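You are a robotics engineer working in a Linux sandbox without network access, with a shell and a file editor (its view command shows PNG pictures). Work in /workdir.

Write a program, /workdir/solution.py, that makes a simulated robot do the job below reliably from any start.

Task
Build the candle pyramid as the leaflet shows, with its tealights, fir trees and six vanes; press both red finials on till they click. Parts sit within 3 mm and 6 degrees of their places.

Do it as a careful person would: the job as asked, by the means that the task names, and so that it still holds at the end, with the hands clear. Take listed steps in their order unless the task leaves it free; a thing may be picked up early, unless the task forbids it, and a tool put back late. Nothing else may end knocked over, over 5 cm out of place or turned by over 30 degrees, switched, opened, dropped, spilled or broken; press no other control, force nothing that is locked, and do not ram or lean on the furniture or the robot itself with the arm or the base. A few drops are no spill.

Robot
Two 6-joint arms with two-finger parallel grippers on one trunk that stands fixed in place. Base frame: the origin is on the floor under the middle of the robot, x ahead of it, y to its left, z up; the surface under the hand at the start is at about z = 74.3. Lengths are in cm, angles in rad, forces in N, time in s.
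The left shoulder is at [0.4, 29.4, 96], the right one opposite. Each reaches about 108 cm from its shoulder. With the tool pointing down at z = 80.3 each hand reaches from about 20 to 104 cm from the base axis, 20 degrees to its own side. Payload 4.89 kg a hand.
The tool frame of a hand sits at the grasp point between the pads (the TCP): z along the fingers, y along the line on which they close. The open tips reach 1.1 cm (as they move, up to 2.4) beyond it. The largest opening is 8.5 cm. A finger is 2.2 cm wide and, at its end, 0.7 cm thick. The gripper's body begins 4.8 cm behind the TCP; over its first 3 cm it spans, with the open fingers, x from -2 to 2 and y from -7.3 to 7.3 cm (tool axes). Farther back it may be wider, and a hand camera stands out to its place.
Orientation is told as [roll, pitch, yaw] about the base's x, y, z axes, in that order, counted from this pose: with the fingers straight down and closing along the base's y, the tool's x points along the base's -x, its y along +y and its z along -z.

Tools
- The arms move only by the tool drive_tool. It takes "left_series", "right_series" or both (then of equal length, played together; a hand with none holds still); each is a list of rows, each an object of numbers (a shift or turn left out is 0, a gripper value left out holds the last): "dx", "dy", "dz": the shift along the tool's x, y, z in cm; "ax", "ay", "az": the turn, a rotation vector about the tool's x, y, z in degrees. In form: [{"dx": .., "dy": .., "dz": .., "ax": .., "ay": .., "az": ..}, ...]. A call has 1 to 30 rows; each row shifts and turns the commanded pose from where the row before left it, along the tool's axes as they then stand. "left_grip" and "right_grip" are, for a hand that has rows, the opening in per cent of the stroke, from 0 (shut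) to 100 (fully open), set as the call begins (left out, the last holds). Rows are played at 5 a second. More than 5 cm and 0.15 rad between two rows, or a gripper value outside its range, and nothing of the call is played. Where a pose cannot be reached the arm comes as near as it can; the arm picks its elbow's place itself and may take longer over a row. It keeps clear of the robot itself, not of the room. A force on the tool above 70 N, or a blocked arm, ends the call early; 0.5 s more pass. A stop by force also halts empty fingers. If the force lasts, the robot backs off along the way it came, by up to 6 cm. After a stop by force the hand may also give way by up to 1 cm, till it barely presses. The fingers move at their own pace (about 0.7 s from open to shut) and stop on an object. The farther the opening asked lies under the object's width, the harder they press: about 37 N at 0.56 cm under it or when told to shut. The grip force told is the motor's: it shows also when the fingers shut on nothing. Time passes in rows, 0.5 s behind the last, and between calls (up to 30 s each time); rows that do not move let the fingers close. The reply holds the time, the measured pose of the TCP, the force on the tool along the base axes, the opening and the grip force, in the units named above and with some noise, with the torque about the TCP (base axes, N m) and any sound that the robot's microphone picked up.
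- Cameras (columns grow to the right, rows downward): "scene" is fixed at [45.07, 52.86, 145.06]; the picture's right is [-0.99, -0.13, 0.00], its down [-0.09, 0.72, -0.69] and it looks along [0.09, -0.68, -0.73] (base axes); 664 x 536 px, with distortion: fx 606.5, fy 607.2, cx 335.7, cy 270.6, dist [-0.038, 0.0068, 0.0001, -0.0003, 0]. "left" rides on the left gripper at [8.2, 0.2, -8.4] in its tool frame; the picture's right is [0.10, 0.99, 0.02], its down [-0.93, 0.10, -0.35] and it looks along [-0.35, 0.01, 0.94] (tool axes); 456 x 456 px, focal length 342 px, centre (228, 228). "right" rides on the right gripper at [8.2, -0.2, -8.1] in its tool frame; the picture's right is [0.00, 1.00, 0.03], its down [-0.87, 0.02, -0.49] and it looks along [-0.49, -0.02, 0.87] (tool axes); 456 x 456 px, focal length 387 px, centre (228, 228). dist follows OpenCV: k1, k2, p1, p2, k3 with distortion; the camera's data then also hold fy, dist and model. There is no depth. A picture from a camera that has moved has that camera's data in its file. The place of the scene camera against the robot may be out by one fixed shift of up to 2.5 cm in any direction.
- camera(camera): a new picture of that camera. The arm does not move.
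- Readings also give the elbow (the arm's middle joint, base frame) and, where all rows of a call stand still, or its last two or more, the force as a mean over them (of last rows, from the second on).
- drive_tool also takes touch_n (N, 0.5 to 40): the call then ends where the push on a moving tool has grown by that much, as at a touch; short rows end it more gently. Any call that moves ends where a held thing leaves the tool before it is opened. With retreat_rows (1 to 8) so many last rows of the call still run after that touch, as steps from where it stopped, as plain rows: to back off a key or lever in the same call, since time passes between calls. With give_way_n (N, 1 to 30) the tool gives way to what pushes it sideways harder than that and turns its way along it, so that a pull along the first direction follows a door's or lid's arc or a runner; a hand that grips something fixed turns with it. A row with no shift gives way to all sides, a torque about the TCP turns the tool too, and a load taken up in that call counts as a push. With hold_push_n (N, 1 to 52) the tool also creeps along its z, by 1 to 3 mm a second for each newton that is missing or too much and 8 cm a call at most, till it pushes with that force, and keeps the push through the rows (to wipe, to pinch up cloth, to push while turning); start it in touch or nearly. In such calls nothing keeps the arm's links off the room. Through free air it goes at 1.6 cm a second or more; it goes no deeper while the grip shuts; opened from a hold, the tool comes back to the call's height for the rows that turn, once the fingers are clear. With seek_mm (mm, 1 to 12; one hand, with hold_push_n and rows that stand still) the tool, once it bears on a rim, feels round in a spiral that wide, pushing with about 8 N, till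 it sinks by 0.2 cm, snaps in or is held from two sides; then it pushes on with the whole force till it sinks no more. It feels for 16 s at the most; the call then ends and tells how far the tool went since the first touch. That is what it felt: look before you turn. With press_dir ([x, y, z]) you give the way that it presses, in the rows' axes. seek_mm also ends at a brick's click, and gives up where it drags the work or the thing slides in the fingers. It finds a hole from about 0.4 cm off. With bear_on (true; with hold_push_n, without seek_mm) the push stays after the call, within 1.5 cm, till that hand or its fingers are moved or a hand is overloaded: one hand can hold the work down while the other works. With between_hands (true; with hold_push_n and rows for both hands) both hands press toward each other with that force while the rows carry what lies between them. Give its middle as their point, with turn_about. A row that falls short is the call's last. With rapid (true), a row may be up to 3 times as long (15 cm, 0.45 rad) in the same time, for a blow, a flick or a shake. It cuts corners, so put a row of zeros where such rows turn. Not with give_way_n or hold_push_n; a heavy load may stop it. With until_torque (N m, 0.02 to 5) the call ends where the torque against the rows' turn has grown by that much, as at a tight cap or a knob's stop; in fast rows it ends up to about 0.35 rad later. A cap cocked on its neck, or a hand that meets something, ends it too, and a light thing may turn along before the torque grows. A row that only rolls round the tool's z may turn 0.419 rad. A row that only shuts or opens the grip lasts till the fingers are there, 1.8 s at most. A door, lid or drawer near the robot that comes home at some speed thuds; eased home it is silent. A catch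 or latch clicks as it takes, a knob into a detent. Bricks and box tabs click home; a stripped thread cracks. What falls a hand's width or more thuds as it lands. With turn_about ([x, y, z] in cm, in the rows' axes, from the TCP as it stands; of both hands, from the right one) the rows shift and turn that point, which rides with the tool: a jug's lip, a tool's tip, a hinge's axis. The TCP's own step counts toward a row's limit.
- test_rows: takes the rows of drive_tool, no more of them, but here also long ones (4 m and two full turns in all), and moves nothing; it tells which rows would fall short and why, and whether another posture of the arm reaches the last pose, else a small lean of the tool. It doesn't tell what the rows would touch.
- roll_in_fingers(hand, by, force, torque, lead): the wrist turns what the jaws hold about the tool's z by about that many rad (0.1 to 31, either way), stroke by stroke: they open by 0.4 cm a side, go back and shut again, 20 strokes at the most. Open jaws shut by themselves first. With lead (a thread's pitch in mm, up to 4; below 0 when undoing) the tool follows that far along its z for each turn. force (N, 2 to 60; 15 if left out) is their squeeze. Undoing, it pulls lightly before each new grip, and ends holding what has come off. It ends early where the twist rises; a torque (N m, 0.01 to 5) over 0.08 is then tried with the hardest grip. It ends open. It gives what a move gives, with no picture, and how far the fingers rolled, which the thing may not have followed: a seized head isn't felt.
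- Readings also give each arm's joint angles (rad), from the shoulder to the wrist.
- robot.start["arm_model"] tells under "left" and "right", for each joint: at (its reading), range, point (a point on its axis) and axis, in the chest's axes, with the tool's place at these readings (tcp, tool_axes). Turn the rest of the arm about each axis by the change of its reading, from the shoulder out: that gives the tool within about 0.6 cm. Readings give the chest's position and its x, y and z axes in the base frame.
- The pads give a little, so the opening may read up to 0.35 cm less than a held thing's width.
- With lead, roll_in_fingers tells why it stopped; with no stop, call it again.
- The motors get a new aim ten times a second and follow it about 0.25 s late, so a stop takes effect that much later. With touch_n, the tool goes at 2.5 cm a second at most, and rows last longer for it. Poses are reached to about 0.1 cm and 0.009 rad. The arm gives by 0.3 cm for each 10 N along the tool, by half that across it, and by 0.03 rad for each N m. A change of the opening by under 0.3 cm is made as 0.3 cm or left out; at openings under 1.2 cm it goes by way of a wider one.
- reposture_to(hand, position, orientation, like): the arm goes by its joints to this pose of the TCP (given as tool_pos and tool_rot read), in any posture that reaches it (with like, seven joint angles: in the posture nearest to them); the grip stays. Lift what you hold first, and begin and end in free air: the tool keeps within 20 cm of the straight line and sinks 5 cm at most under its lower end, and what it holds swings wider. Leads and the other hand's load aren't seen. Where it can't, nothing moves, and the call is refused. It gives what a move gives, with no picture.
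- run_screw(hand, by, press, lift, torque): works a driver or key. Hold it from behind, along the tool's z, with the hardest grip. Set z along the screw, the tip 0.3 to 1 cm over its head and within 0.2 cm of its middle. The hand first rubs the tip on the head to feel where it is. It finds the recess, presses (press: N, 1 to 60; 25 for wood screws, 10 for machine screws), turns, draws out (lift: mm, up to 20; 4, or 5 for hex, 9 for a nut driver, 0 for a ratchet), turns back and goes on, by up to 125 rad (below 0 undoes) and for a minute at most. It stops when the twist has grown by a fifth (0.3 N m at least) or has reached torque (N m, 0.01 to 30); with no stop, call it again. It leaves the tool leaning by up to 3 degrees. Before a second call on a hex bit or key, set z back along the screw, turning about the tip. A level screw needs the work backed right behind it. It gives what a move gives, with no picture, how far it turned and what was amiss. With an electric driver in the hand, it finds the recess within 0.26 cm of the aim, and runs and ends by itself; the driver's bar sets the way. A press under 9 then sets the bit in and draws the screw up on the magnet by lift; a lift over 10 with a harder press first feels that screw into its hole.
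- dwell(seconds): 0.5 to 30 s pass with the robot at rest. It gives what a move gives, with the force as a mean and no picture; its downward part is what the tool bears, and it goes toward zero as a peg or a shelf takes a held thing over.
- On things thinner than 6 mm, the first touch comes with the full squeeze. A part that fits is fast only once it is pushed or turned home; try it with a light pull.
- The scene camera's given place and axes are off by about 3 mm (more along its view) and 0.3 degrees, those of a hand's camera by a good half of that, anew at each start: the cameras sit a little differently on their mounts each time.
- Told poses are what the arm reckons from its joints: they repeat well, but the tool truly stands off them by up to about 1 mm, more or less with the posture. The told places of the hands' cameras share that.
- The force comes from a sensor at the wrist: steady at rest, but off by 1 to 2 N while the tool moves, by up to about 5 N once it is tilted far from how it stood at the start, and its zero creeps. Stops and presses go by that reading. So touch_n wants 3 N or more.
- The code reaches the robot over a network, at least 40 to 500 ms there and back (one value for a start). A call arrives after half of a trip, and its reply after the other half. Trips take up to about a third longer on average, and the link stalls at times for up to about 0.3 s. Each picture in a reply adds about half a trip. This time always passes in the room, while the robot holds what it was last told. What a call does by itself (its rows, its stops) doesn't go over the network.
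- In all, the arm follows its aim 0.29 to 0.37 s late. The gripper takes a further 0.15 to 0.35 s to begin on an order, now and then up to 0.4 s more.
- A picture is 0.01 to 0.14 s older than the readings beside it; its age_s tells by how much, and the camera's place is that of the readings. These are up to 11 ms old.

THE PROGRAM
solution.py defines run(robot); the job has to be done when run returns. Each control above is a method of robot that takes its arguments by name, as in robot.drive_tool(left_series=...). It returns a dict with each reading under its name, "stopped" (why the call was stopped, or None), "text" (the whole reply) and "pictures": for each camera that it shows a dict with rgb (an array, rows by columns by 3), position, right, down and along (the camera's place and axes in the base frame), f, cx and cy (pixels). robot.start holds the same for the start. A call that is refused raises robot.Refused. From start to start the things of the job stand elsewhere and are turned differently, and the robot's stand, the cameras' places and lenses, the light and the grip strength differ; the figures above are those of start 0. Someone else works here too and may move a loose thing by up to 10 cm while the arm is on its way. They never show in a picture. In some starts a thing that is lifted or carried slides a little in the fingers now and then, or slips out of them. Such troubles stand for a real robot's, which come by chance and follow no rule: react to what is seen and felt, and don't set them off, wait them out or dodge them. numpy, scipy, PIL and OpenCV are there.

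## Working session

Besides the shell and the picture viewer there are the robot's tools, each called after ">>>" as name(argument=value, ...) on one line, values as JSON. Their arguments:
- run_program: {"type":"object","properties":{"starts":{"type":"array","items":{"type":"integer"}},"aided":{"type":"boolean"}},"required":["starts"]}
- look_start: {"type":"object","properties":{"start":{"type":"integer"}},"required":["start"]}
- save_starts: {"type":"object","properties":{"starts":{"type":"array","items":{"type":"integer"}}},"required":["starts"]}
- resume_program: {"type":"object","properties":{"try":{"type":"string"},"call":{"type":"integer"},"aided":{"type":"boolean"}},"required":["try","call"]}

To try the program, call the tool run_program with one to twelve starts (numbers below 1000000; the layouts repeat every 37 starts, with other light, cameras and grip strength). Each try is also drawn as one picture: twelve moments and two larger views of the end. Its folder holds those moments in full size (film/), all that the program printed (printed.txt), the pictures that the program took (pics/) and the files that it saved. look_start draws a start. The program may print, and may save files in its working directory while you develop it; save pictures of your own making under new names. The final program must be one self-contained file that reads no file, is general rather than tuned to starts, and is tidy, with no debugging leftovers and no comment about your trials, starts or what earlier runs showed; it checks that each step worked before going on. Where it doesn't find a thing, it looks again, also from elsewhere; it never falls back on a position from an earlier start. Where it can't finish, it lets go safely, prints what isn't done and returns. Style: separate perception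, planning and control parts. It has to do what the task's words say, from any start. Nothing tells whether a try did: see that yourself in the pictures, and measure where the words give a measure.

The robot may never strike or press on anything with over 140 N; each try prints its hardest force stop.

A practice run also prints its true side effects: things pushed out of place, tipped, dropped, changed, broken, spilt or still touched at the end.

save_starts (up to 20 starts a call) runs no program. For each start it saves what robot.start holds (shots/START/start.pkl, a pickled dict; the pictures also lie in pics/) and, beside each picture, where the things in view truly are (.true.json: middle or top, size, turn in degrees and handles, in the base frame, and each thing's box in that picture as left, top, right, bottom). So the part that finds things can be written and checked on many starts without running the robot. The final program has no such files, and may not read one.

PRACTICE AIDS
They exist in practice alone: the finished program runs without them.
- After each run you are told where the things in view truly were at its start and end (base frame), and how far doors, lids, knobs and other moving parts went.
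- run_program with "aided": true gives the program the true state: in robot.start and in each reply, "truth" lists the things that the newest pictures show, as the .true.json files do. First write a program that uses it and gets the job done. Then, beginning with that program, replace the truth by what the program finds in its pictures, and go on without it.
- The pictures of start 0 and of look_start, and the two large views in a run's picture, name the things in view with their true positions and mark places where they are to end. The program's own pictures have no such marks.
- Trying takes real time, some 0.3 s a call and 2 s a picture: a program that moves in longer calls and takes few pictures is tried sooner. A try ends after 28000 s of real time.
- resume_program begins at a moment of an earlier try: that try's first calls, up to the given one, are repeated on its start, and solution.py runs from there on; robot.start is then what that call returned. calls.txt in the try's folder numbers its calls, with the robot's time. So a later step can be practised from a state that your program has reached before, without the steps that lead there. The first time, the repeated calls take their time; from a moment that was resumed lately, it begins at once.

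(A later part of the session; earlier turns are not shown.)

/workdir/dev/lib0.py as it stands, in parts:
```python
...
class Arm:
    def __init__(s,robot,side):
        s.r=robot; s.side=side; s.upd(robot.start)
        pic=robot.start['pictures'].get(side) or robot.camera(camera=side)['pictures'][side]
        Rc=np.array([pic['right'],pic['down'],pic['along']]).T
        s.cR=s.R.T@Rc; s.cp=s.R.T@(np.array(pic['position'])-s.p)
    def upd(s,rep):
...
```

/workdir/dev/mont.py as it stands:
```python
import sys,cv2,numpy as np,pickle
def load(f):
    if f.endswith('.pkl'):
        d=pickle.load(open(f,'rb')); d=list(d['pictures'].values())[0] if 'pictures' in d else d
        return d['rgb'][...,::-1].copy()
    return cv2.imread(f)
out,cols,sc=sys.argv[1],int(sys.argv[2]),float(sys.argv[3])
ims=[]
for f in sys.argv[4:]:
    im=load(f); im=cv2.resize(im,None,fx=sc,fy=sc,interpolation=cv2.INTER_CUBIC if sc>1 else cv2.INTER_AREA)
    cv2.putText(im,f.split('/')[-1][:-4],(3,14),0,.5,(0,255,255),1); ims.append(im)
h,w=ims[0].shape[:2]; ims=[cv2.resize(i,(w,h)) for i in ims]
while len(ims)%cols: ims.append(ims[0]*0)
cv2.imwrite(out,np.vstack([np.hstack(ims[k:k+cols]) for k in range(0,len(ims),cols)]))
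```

>>> run_program(starts=[36])

```text
start 36: the program ran to its end; ended at 472 s after 246 calls; force stops 0; side effects: py light0 broken; picture: runs/004_start36/film.png
truly, at the start (base frame, cm): red tealight middle [56.4, 6.0, 75.0], turned 79.0 degrees; red tealight middle [55.9, 0.4, 75.0], turned -132.0 degrees; red tealight middle [54.5, -6.4, 75.0], turned 157.0 degrees; red tealight middle [52.8, -12.3, 75.0], turned 38.0 degrees; turntable with spindle middle [75.1, 13.9, 84.4], turned -101.0 degrees; green fir tree middle [65.5, 13.2, 77.3], turned 0.0 degrees; green fir tree middle [58.6, 11.4, 77.3], turned -77.0 degrees; green fir tree middle [71.3, 32.8, 77.3], turned 178.0 degrees; turned post middle [76.8, 22.4, 82.1], turned -101.0 degrees; turned post middle [77.9, 28.1, 82.1], turned -101.0 degrees; brown crossbar middle [48.2, -2.5, 75.5], turned 79.0 degrees; slotted vane hub middle [68.0, -26.1, 76.2], turned -101.0 degrees; wooden vane middle [42.4, -24.2, 75.2], turned -129.0 degrees; wooden vane middle [34.7, -33.2, 74.9], turned 52.0 degrees; wooden vane middle [52.1, -23.4, 75.9], turned -101.0 degrees; wooden vane middle [48.4, -40.8, 74.5], turned -135.0 degrees
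truly, at the end (base frame, cm): red tealight middle [56.3, 6.0, 75.0], turned 79.0 degrees; red tealight middle [55.9, 0.3, 75.0], turned -132.0 degrees; red tealight middle [54.5, -6.4, 75.0], turned 157.0 degrees; red tealight middle [52.8, -12.3, 75.0], turned 38.0 degrees; turntable with spindle middle [75.0, 13.9, 84.4], turned -101.0 degrees; green fir tree middle [65.5, 13.2, 77.3], turned 0.0 degrees; green fir tree middle [54.5, 9.1, 75.2], turned -60.0 degrees; green fir tree middle [71.3, 32.8, 77.3], turned 178.0 degrees; turned post middle [76.8, 22.4, 82.1], turned -101.0 degrees; turned post middle [77.9, 28.1, 82.1], turned -117.0 degrees; brown crossbar middle [48.2, -2.5, 75.5], turned 79.0 degrees; slotted vane hub middle [67.9, -26.1, 76.2], turned -104.0 degrees; wooden vane middle [42.4, -24.2, 75.2], turned -129.0 degrees; wooden vane middle [34.7, -33.2, 74.9], turned 52.0 degrees; wooden vane middle [55.9, -18.9, 75.7], turned 6.0 degrees; wooden vane middle [48.5, -40.8, 74.5], turned -135.0 degrees
[67.40871199 -6.03785959 76.2       ]
[ 52.94983711 -20.2783457   77.        ] [54.00741413 27.07950308 75.2       ]
t 42.127151012420654
grip 3.5 3.54 0.0 [0.2, -0.3, -0.2] None 71.2
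grip 0 1.36 65.8 [-4.0, 0.8, 6.5] None 76.9
move right [ 52.95 -20.28 105.6 ] err [ 2.160e+00  1.995e+01 -1.000e-02] None
move right [ 52.95 -20.28  78.6 ] err [ 0.01 -0.01  1.39] stopped in row 6 (right hand): the force on the tool changed by as much as was asked; the commanded pose now lies on the row's line, as far along as the tool got
grip 3.5 3.54 0.0 [-0.1, 0.4, 0.7] None 116.4
vane t 100.33384370803833
grip 4 4.01 0.1 [0.1, -0.3, -0.3] None 127.2
grip 0 1.67 66.0 [-0.7, -0.6, 0.0] None 132.9
move right [ 68.  -26.1  79.3] err [-0.02  0.01  0.23] stopped in row 7 (right hand): the force on the tool changed by as much as was asked; the commanded pose now lies on the row's line, as far along as the tool got
grip 4 4.05 0.0 [0.0, -0.3, 0.6] None 161.3
hub t 139.23244881629944
grip 4 4.08 0.0 [0.1, 0.6, -0.4] None 171.3
grip 0 1.8 66.0 [0.5, 0.6, -0.1] None 177.2
grip 4 4.05 0.0 [0.2, 0.4, -0.1] None 206.5
fin t 186.59935975074768
grip 4 4.05 0.2 [0.2, 0.6, -0.8] None 215.4
grip 0 1.53 66.0 [0.4, 0.2, -0.2] None 221.3
grip 4 4.01 0.0 [0.3, 0.4, -0.1] None 247.9
tree t 221.07619500160217
grip 5.5 5.51 0.1 [-0.1, 0.5, -0.4] None 258.7
grip 0 2.48 65.1 [0.2, 0.4, 2.7] None 264.6
grip 5.5 5.47 0.0 [0.3, 0.0, 0.2] None 293.5
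tea t 265.95832991600037
grip 3.5 3.47 0.1 [-0.5, 0.1, -0.6] None 303.7
grip 0 0.75 65.8 [-0.1, -0.1, 0.2] None 309.2
grip 3.5 3.54 0.0 [0.0, -0.1, 0.2] None 342.3
post t 313.1928234100342
grip 3.5 3.54 0.1 [-0.3, 0.1, -0.1] None 351.1
grip 0 0.54 63.7 [0.0, -0.3, 0.2] None 356.3
grip 3.5 3.47 0.0 [-0.8, -0.4, 0.3] None 385.3
turn t 355.41781854629517
grip 4.5 4.56 0.1 [-0.7, -0.9, -0.2] None 396.8
grip 0 2.52 65.2 [-0.7, -0.9, 0.0] None 403.2
grip 4.5 4.49 0.0 [-0.6, 0.2, 0.1] None 425.8
bar t 395.1539304256439
grip 8.5 8.47 0.0 [-0.4, -0.2, 0.8] None 437.3
grip 4 4.01 0.1 [-0.6, -0.2, -0.4] None 452.5
grip 0 0.0 50.9 [-0.4, 0.3, -0.7] None 464.9
```

```bash
cd /workdir && mkdir -p data && cp -r runs/004_start36 data/m36 && cd data/m36 && python3 ../../dev/mont.py ../../v/a.jpg 3 1.2 vane_0_{0,30,60,90,135,180,-45,-90}.pkl vane_own.pkl;  python3 ../../dev/mont.py ../../v/b.jpg 4 1 hub_0_0.pkl hub_1_0.pkl fin_0_0.pkl fin_0_90.pkl tree_0_0.pkl tree_0_90.pkl tea_0_0.pkl  bar_0_0.pkl post_{0,1,2}_0.pkl turn_{0,1,2}_0.pkl tree_own.pkl turn_own.pkl
```

```text
(no output)
```

View /workdir/v/a.jpg

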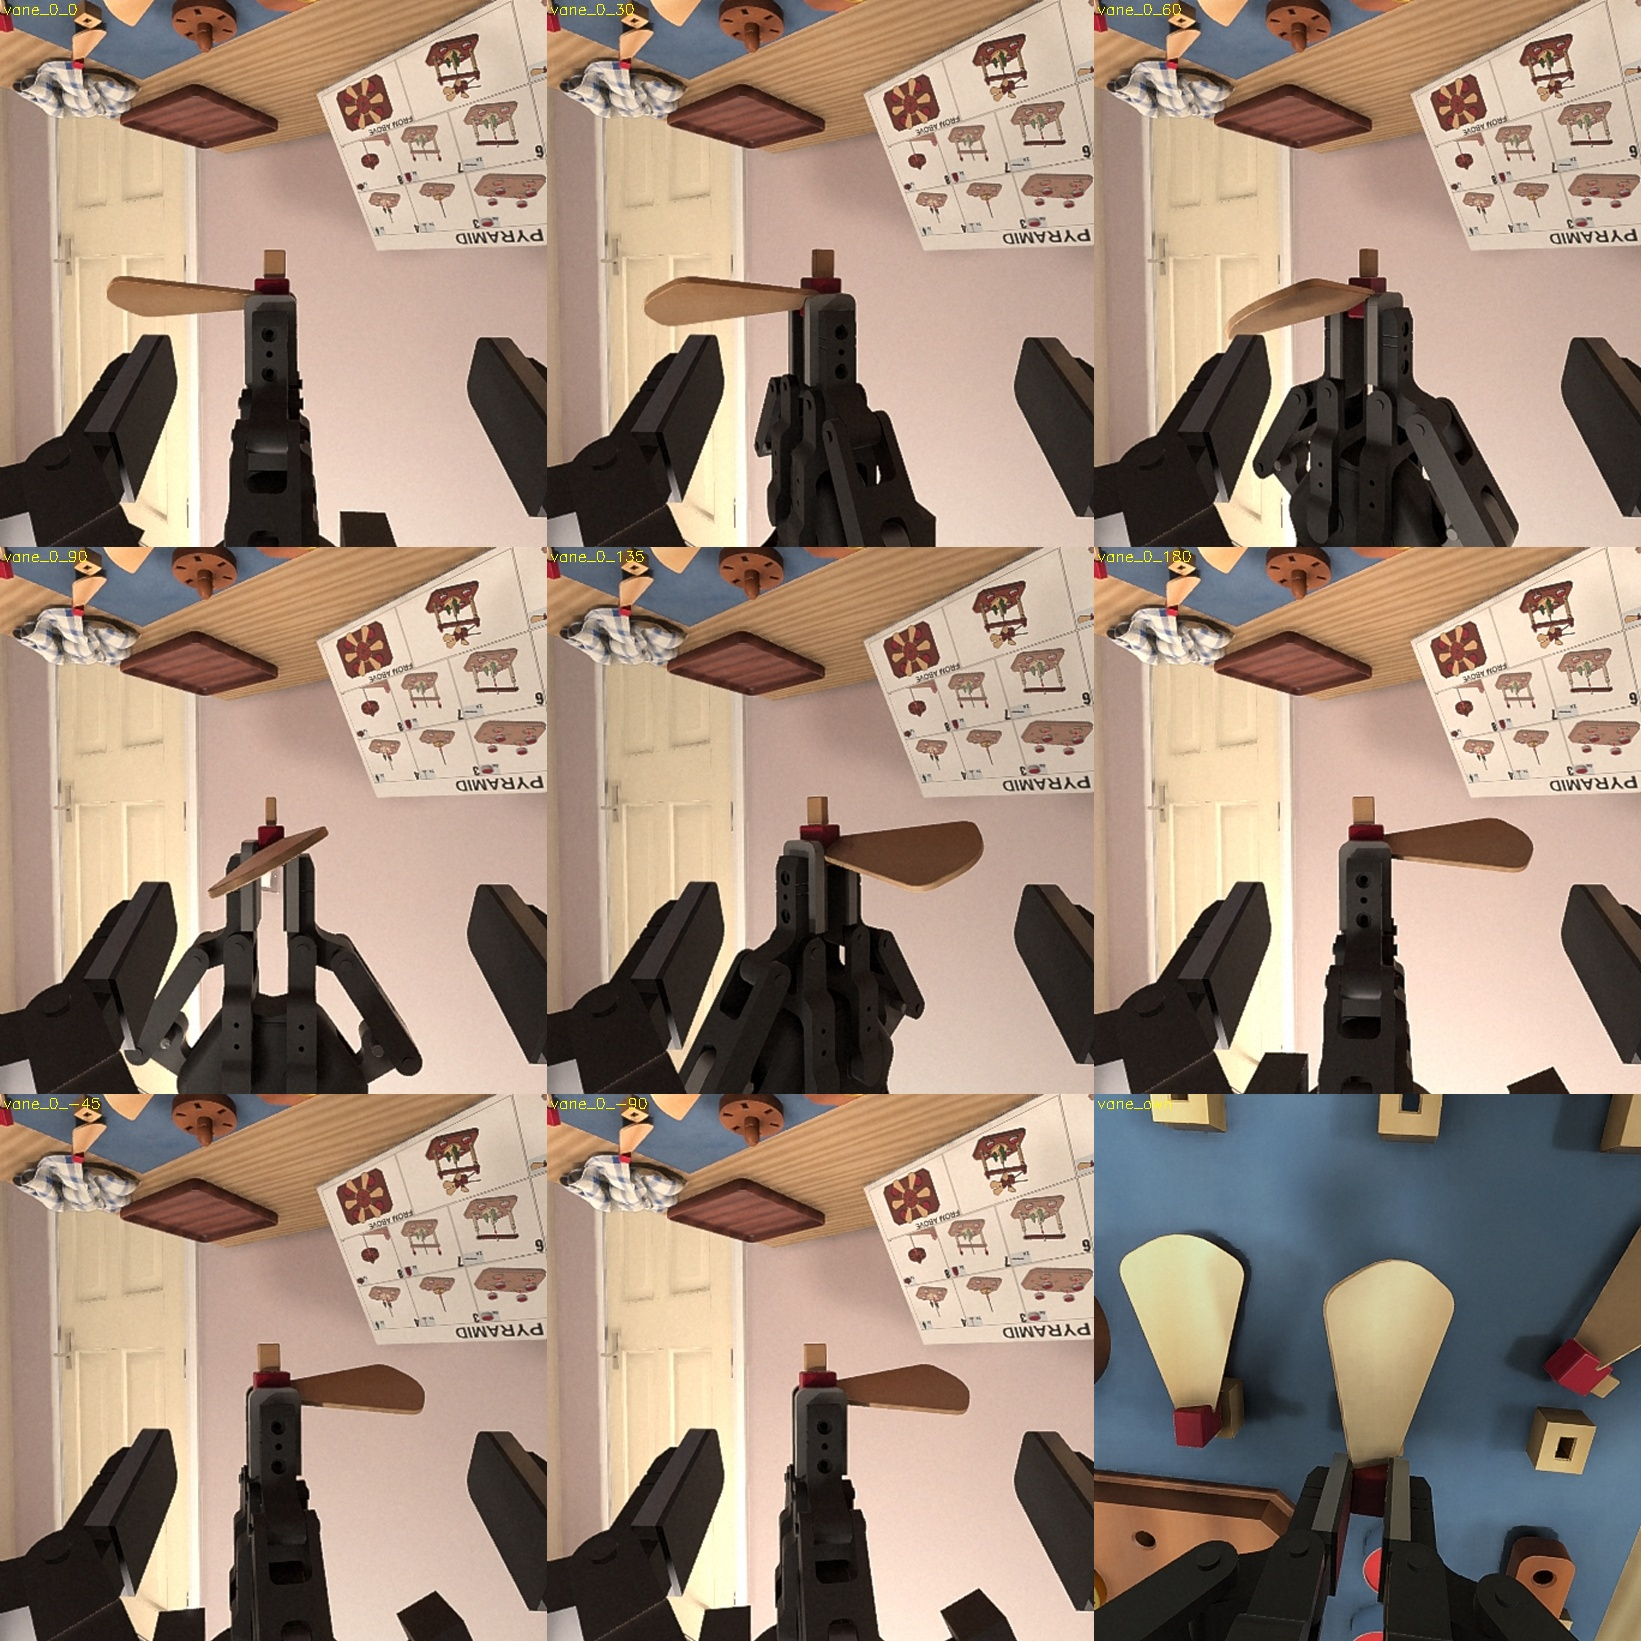

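View /workdir/v/b.jpg

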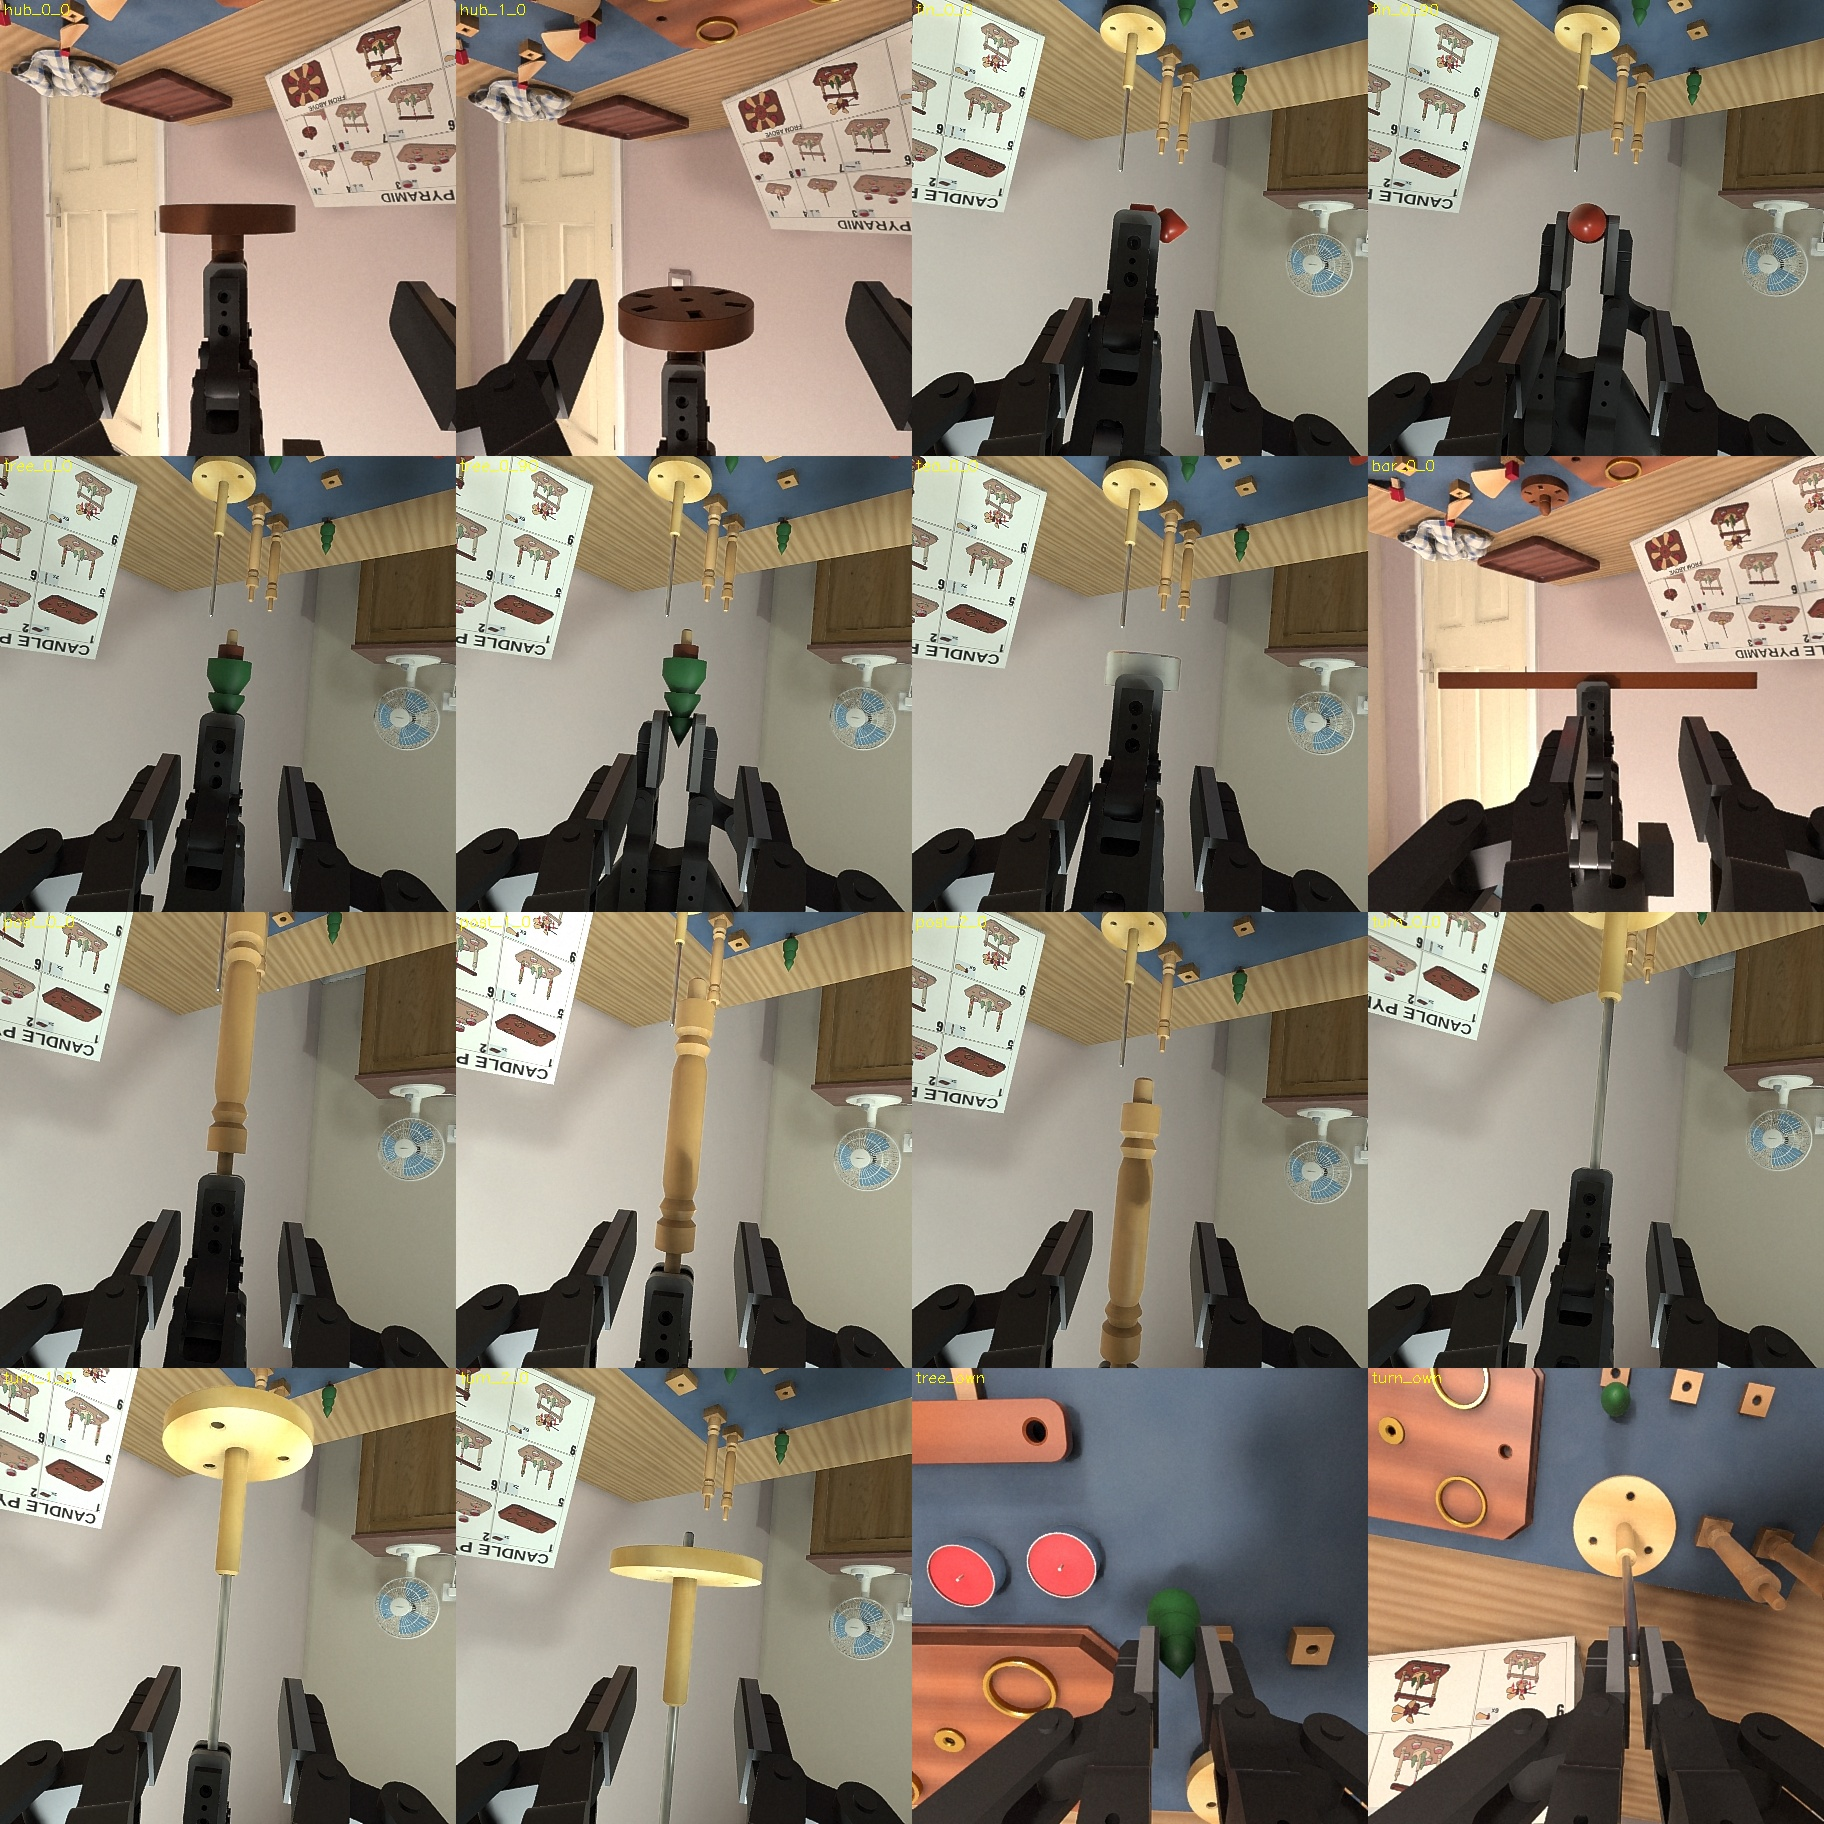

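```bash
cd /workdir
cat > dev/rect.py <<'E'
import pickle,numpy as np,cv2
def proj(pic,X):
    d=X-pic['position']; z=d@pic['along']
    return np.stack([d@pic['right']/z*pic['f']+pic['cx']-.5,d@pic['down']/z*pic['f']+pic['cy']-.5],-1)
def rect(pic,o,eu,ev,ur,vr,s,g=0.5,lab=1):
    U,V=np.meshgrid(np.arange(ur[0],ur[1],1/s),np.arange(vr[1],vr[0],-1/s))
    uv=proj(pic,o+U[...,None]*eu+V[...,None]*ev).astype(np.float32)
    im=cv2.remap(pic['rgb'][...,::-1].copy(),uv[...,0],uv[...,1],cv2.INTER_CUBIC); ov=im.copy()
    for u in np.arange(np.ceil(ur[0]/g)*g,ur[1],g):
        x=int(round((u-ur[0])*s)); cv2.line(ov,(x,0),(x,9999),(255,255,0),1)
    for v in np.arange(np.ceil(vr[0]/g)*g,vr[1],g):
        y=int(round((vr[1]-v)*s)); cv2.line(ov,(0,y),(9999,y),(255,255,0),1)
    im=cv2.addWeighted(im,.75,ov,.25,0)
    for u in np.arange(np.ceil(ur[0]/lab)*lab,ur[1],lab): cv2.putText(im,'%g'%u,(int((u-ur[0])*s),12),0,.4,(0,0,255),1)
    for v in np.arange(np.ceil(vr[0]/lab)*lab,vr[1],lab): cv2.putText(im,'%g'%v,(0,int((vr[1]-v)*s)),0,.4,(0,0,255),1)
    return im
def side(name,ur,vr,s,**k):
    pic=pickle.load(open(f'/workdir/data/m36/{name}.pkl','rb')); o=pic['other'][0]
    d=o-pic['position']; d[2]=0; d/=np.linalg.norm(d); eu=np.cross(d,[0,0,1])
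    return rect(pic,o,eu,np.array([0,0,1.]),ur,vr,s,**k)
def hs(l):
    h=max(i.shape[0] for i in l); return np.hstack([np.pad(i,((0,h-i.shape[0]),(0,3),(0,0))) for i in l])
E
cd dev && python3 -c "
from rect import *
cv2.imwrite('../v/a.jpg',hs([side('tree_0_90',(-2,2),(-7,0),110),side('fin_0_0',(-2,3),(-4,0),110),side('hub_0_0',(-2,4),(-6,-1),110)]))
cv2.imwrite('../v/b.jpg',hs([side('post_0_0',(-2,1.5),(-9,0),90),side('post_2_0',(-2,1.5),(-18,-9),90),side('turn_1_0',(-2,1.5),(-18,-9),90),side('turn_2_0',(-2,4.5),(-22.5,-13.5),90)]))
cv2.imwrite('../v/c.jpg',hs([side(f'hand{w}_135',(-8,8),(-4,22),25,g=1,lab=2) for w in (8.5,4,0)]+[side('hand8.5_45',(-13,13),(-4,22),25,g=1,lab=2)]))
"
```

```text
(no output)
```

View /workdir/v/a.jpg

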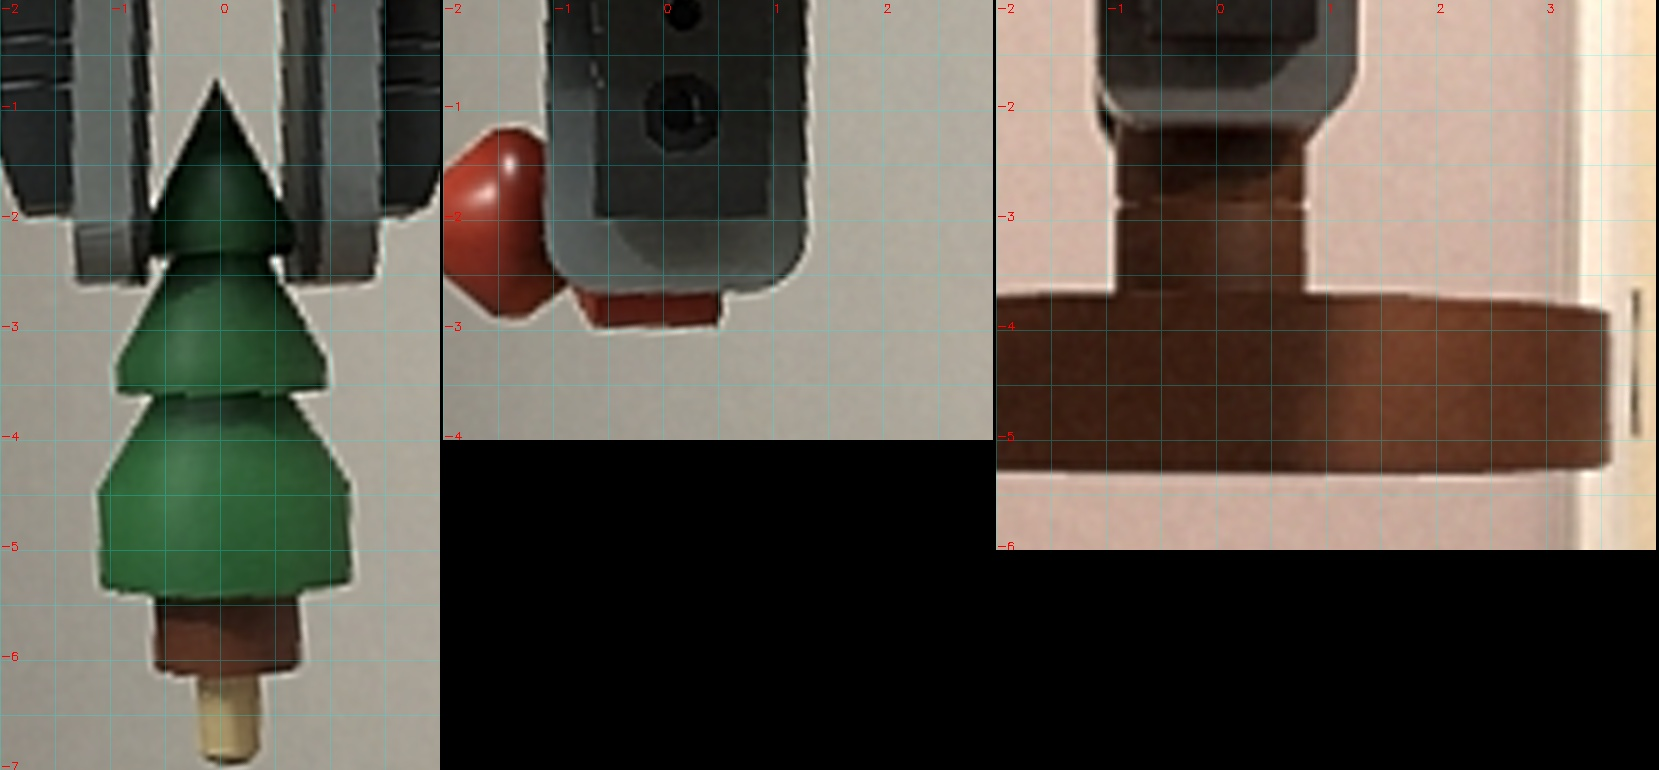

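View /workdir/v/b.jpg

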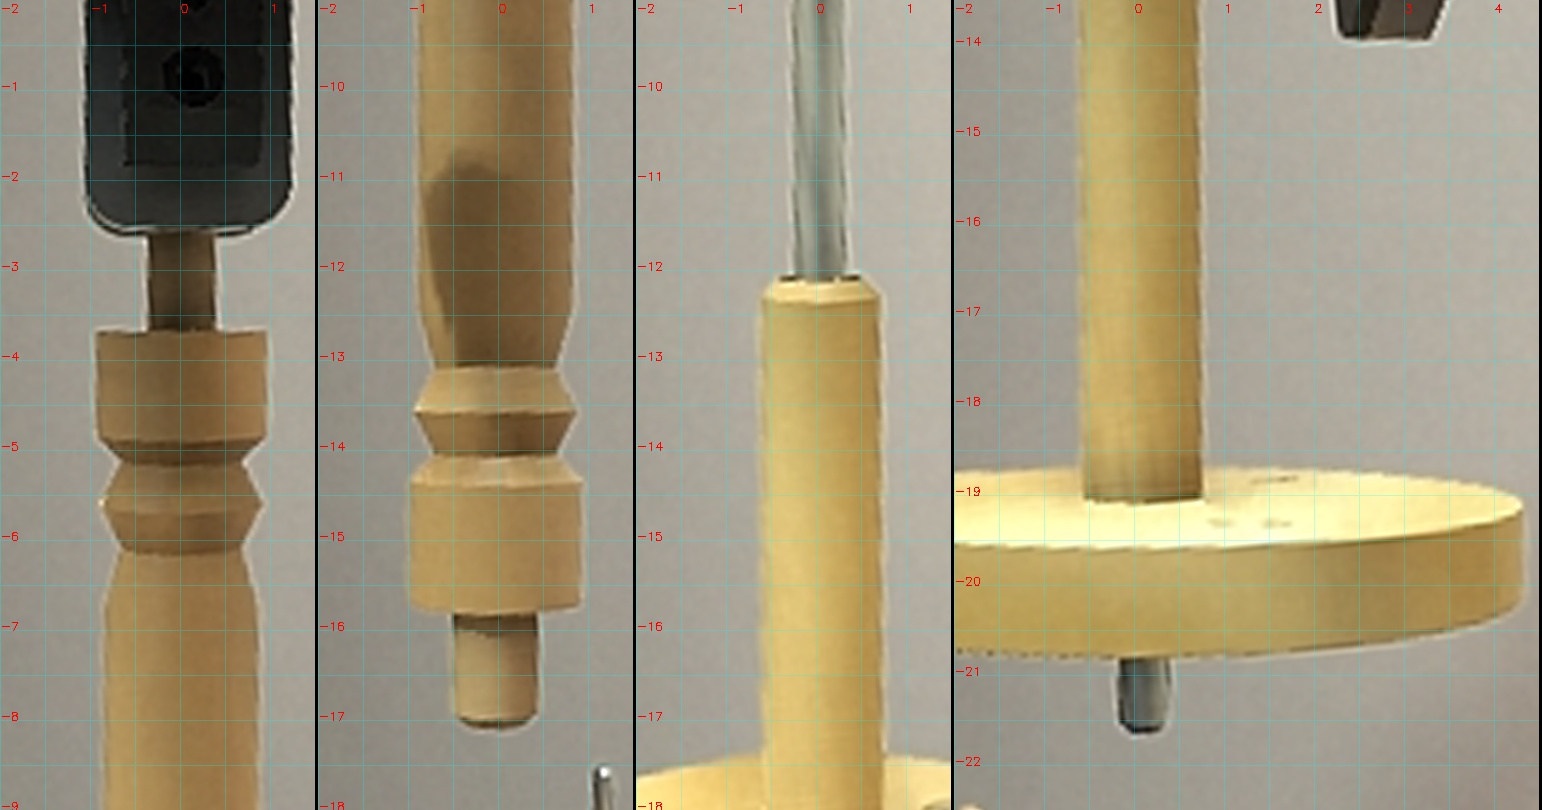

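View /workdir/v/c.jpg

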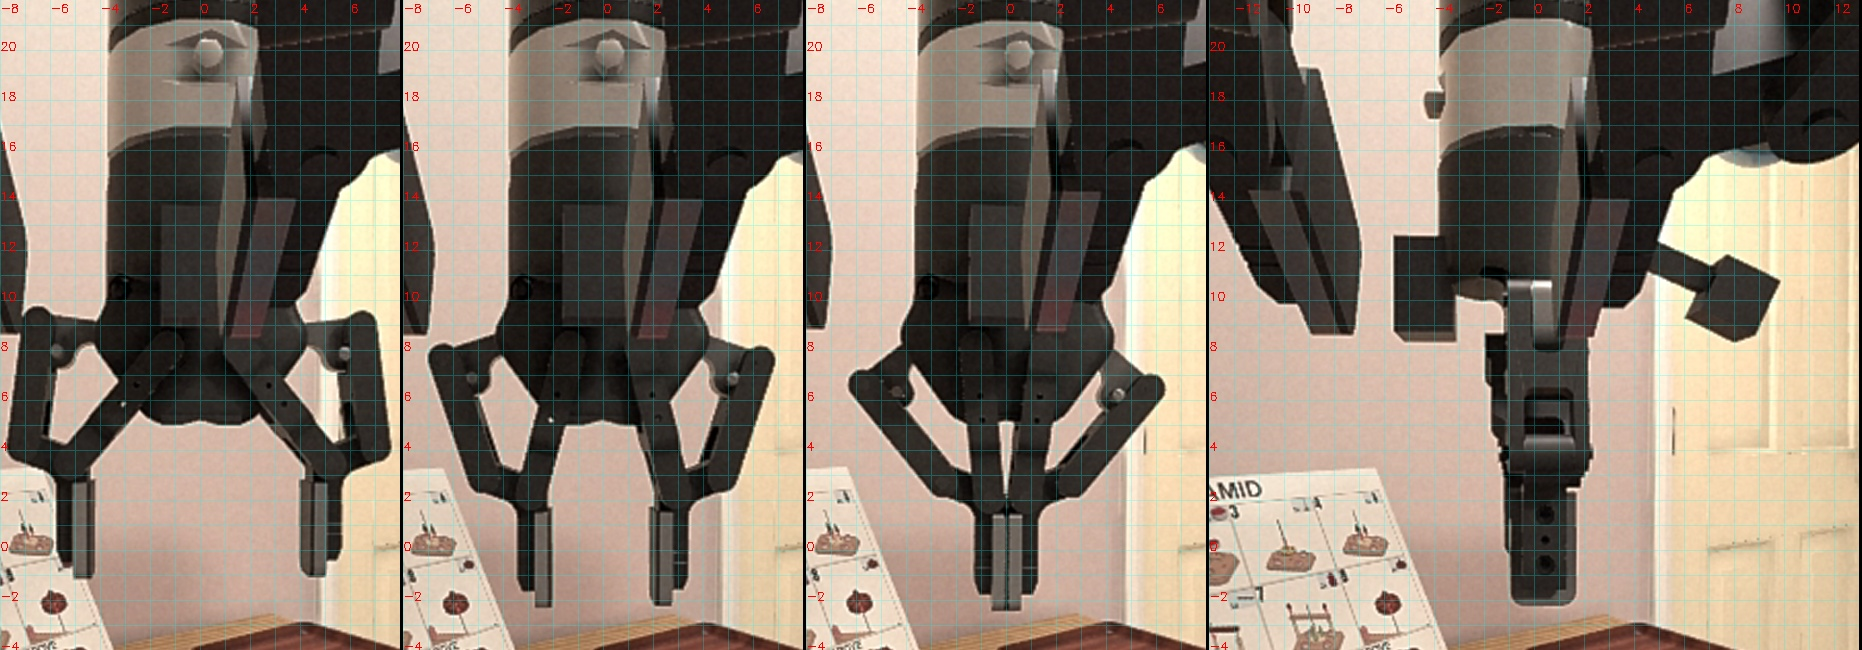

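```bash
cd /workdir
cd dev && python3 -c "
from rect import *
P=lambda n:pickle.load(open(f'/workdir/data/m36/{n}.pkl','rb'))
a=np.radians(-101); eu=np.array([np.cos(a),np.sin(a),0]); ev=np.cross([0,0,1],eu)
o=np.array([67.4,-6.0,76.2])
cv2.imwrite('../v/a.jpg',hs([rect(P('base_right3'),o,eu,ev,(-13,13),(-10,10),36,g=1),cv2.resize(P('base_right7')['rgb'][...,::-1],None,fx=1.58,fy=1.58,interpolation=cv2.INTER_CUBIC)]))
cv2.imwrite('../v/b.jpg',np.vstack([hs([side('vane_0_0',(-1.5,8),(-4.5,0),90),side('vane_0_90',(-3.5,3.5),(-4.5,0),90)]),hs([side('vane_0_180',(-8,1.5),(-4.5,0),90),side('vane_0_60',(-1.5,5.5),(-4.5,0),90)])]))
"
```

```text
(no output)
```

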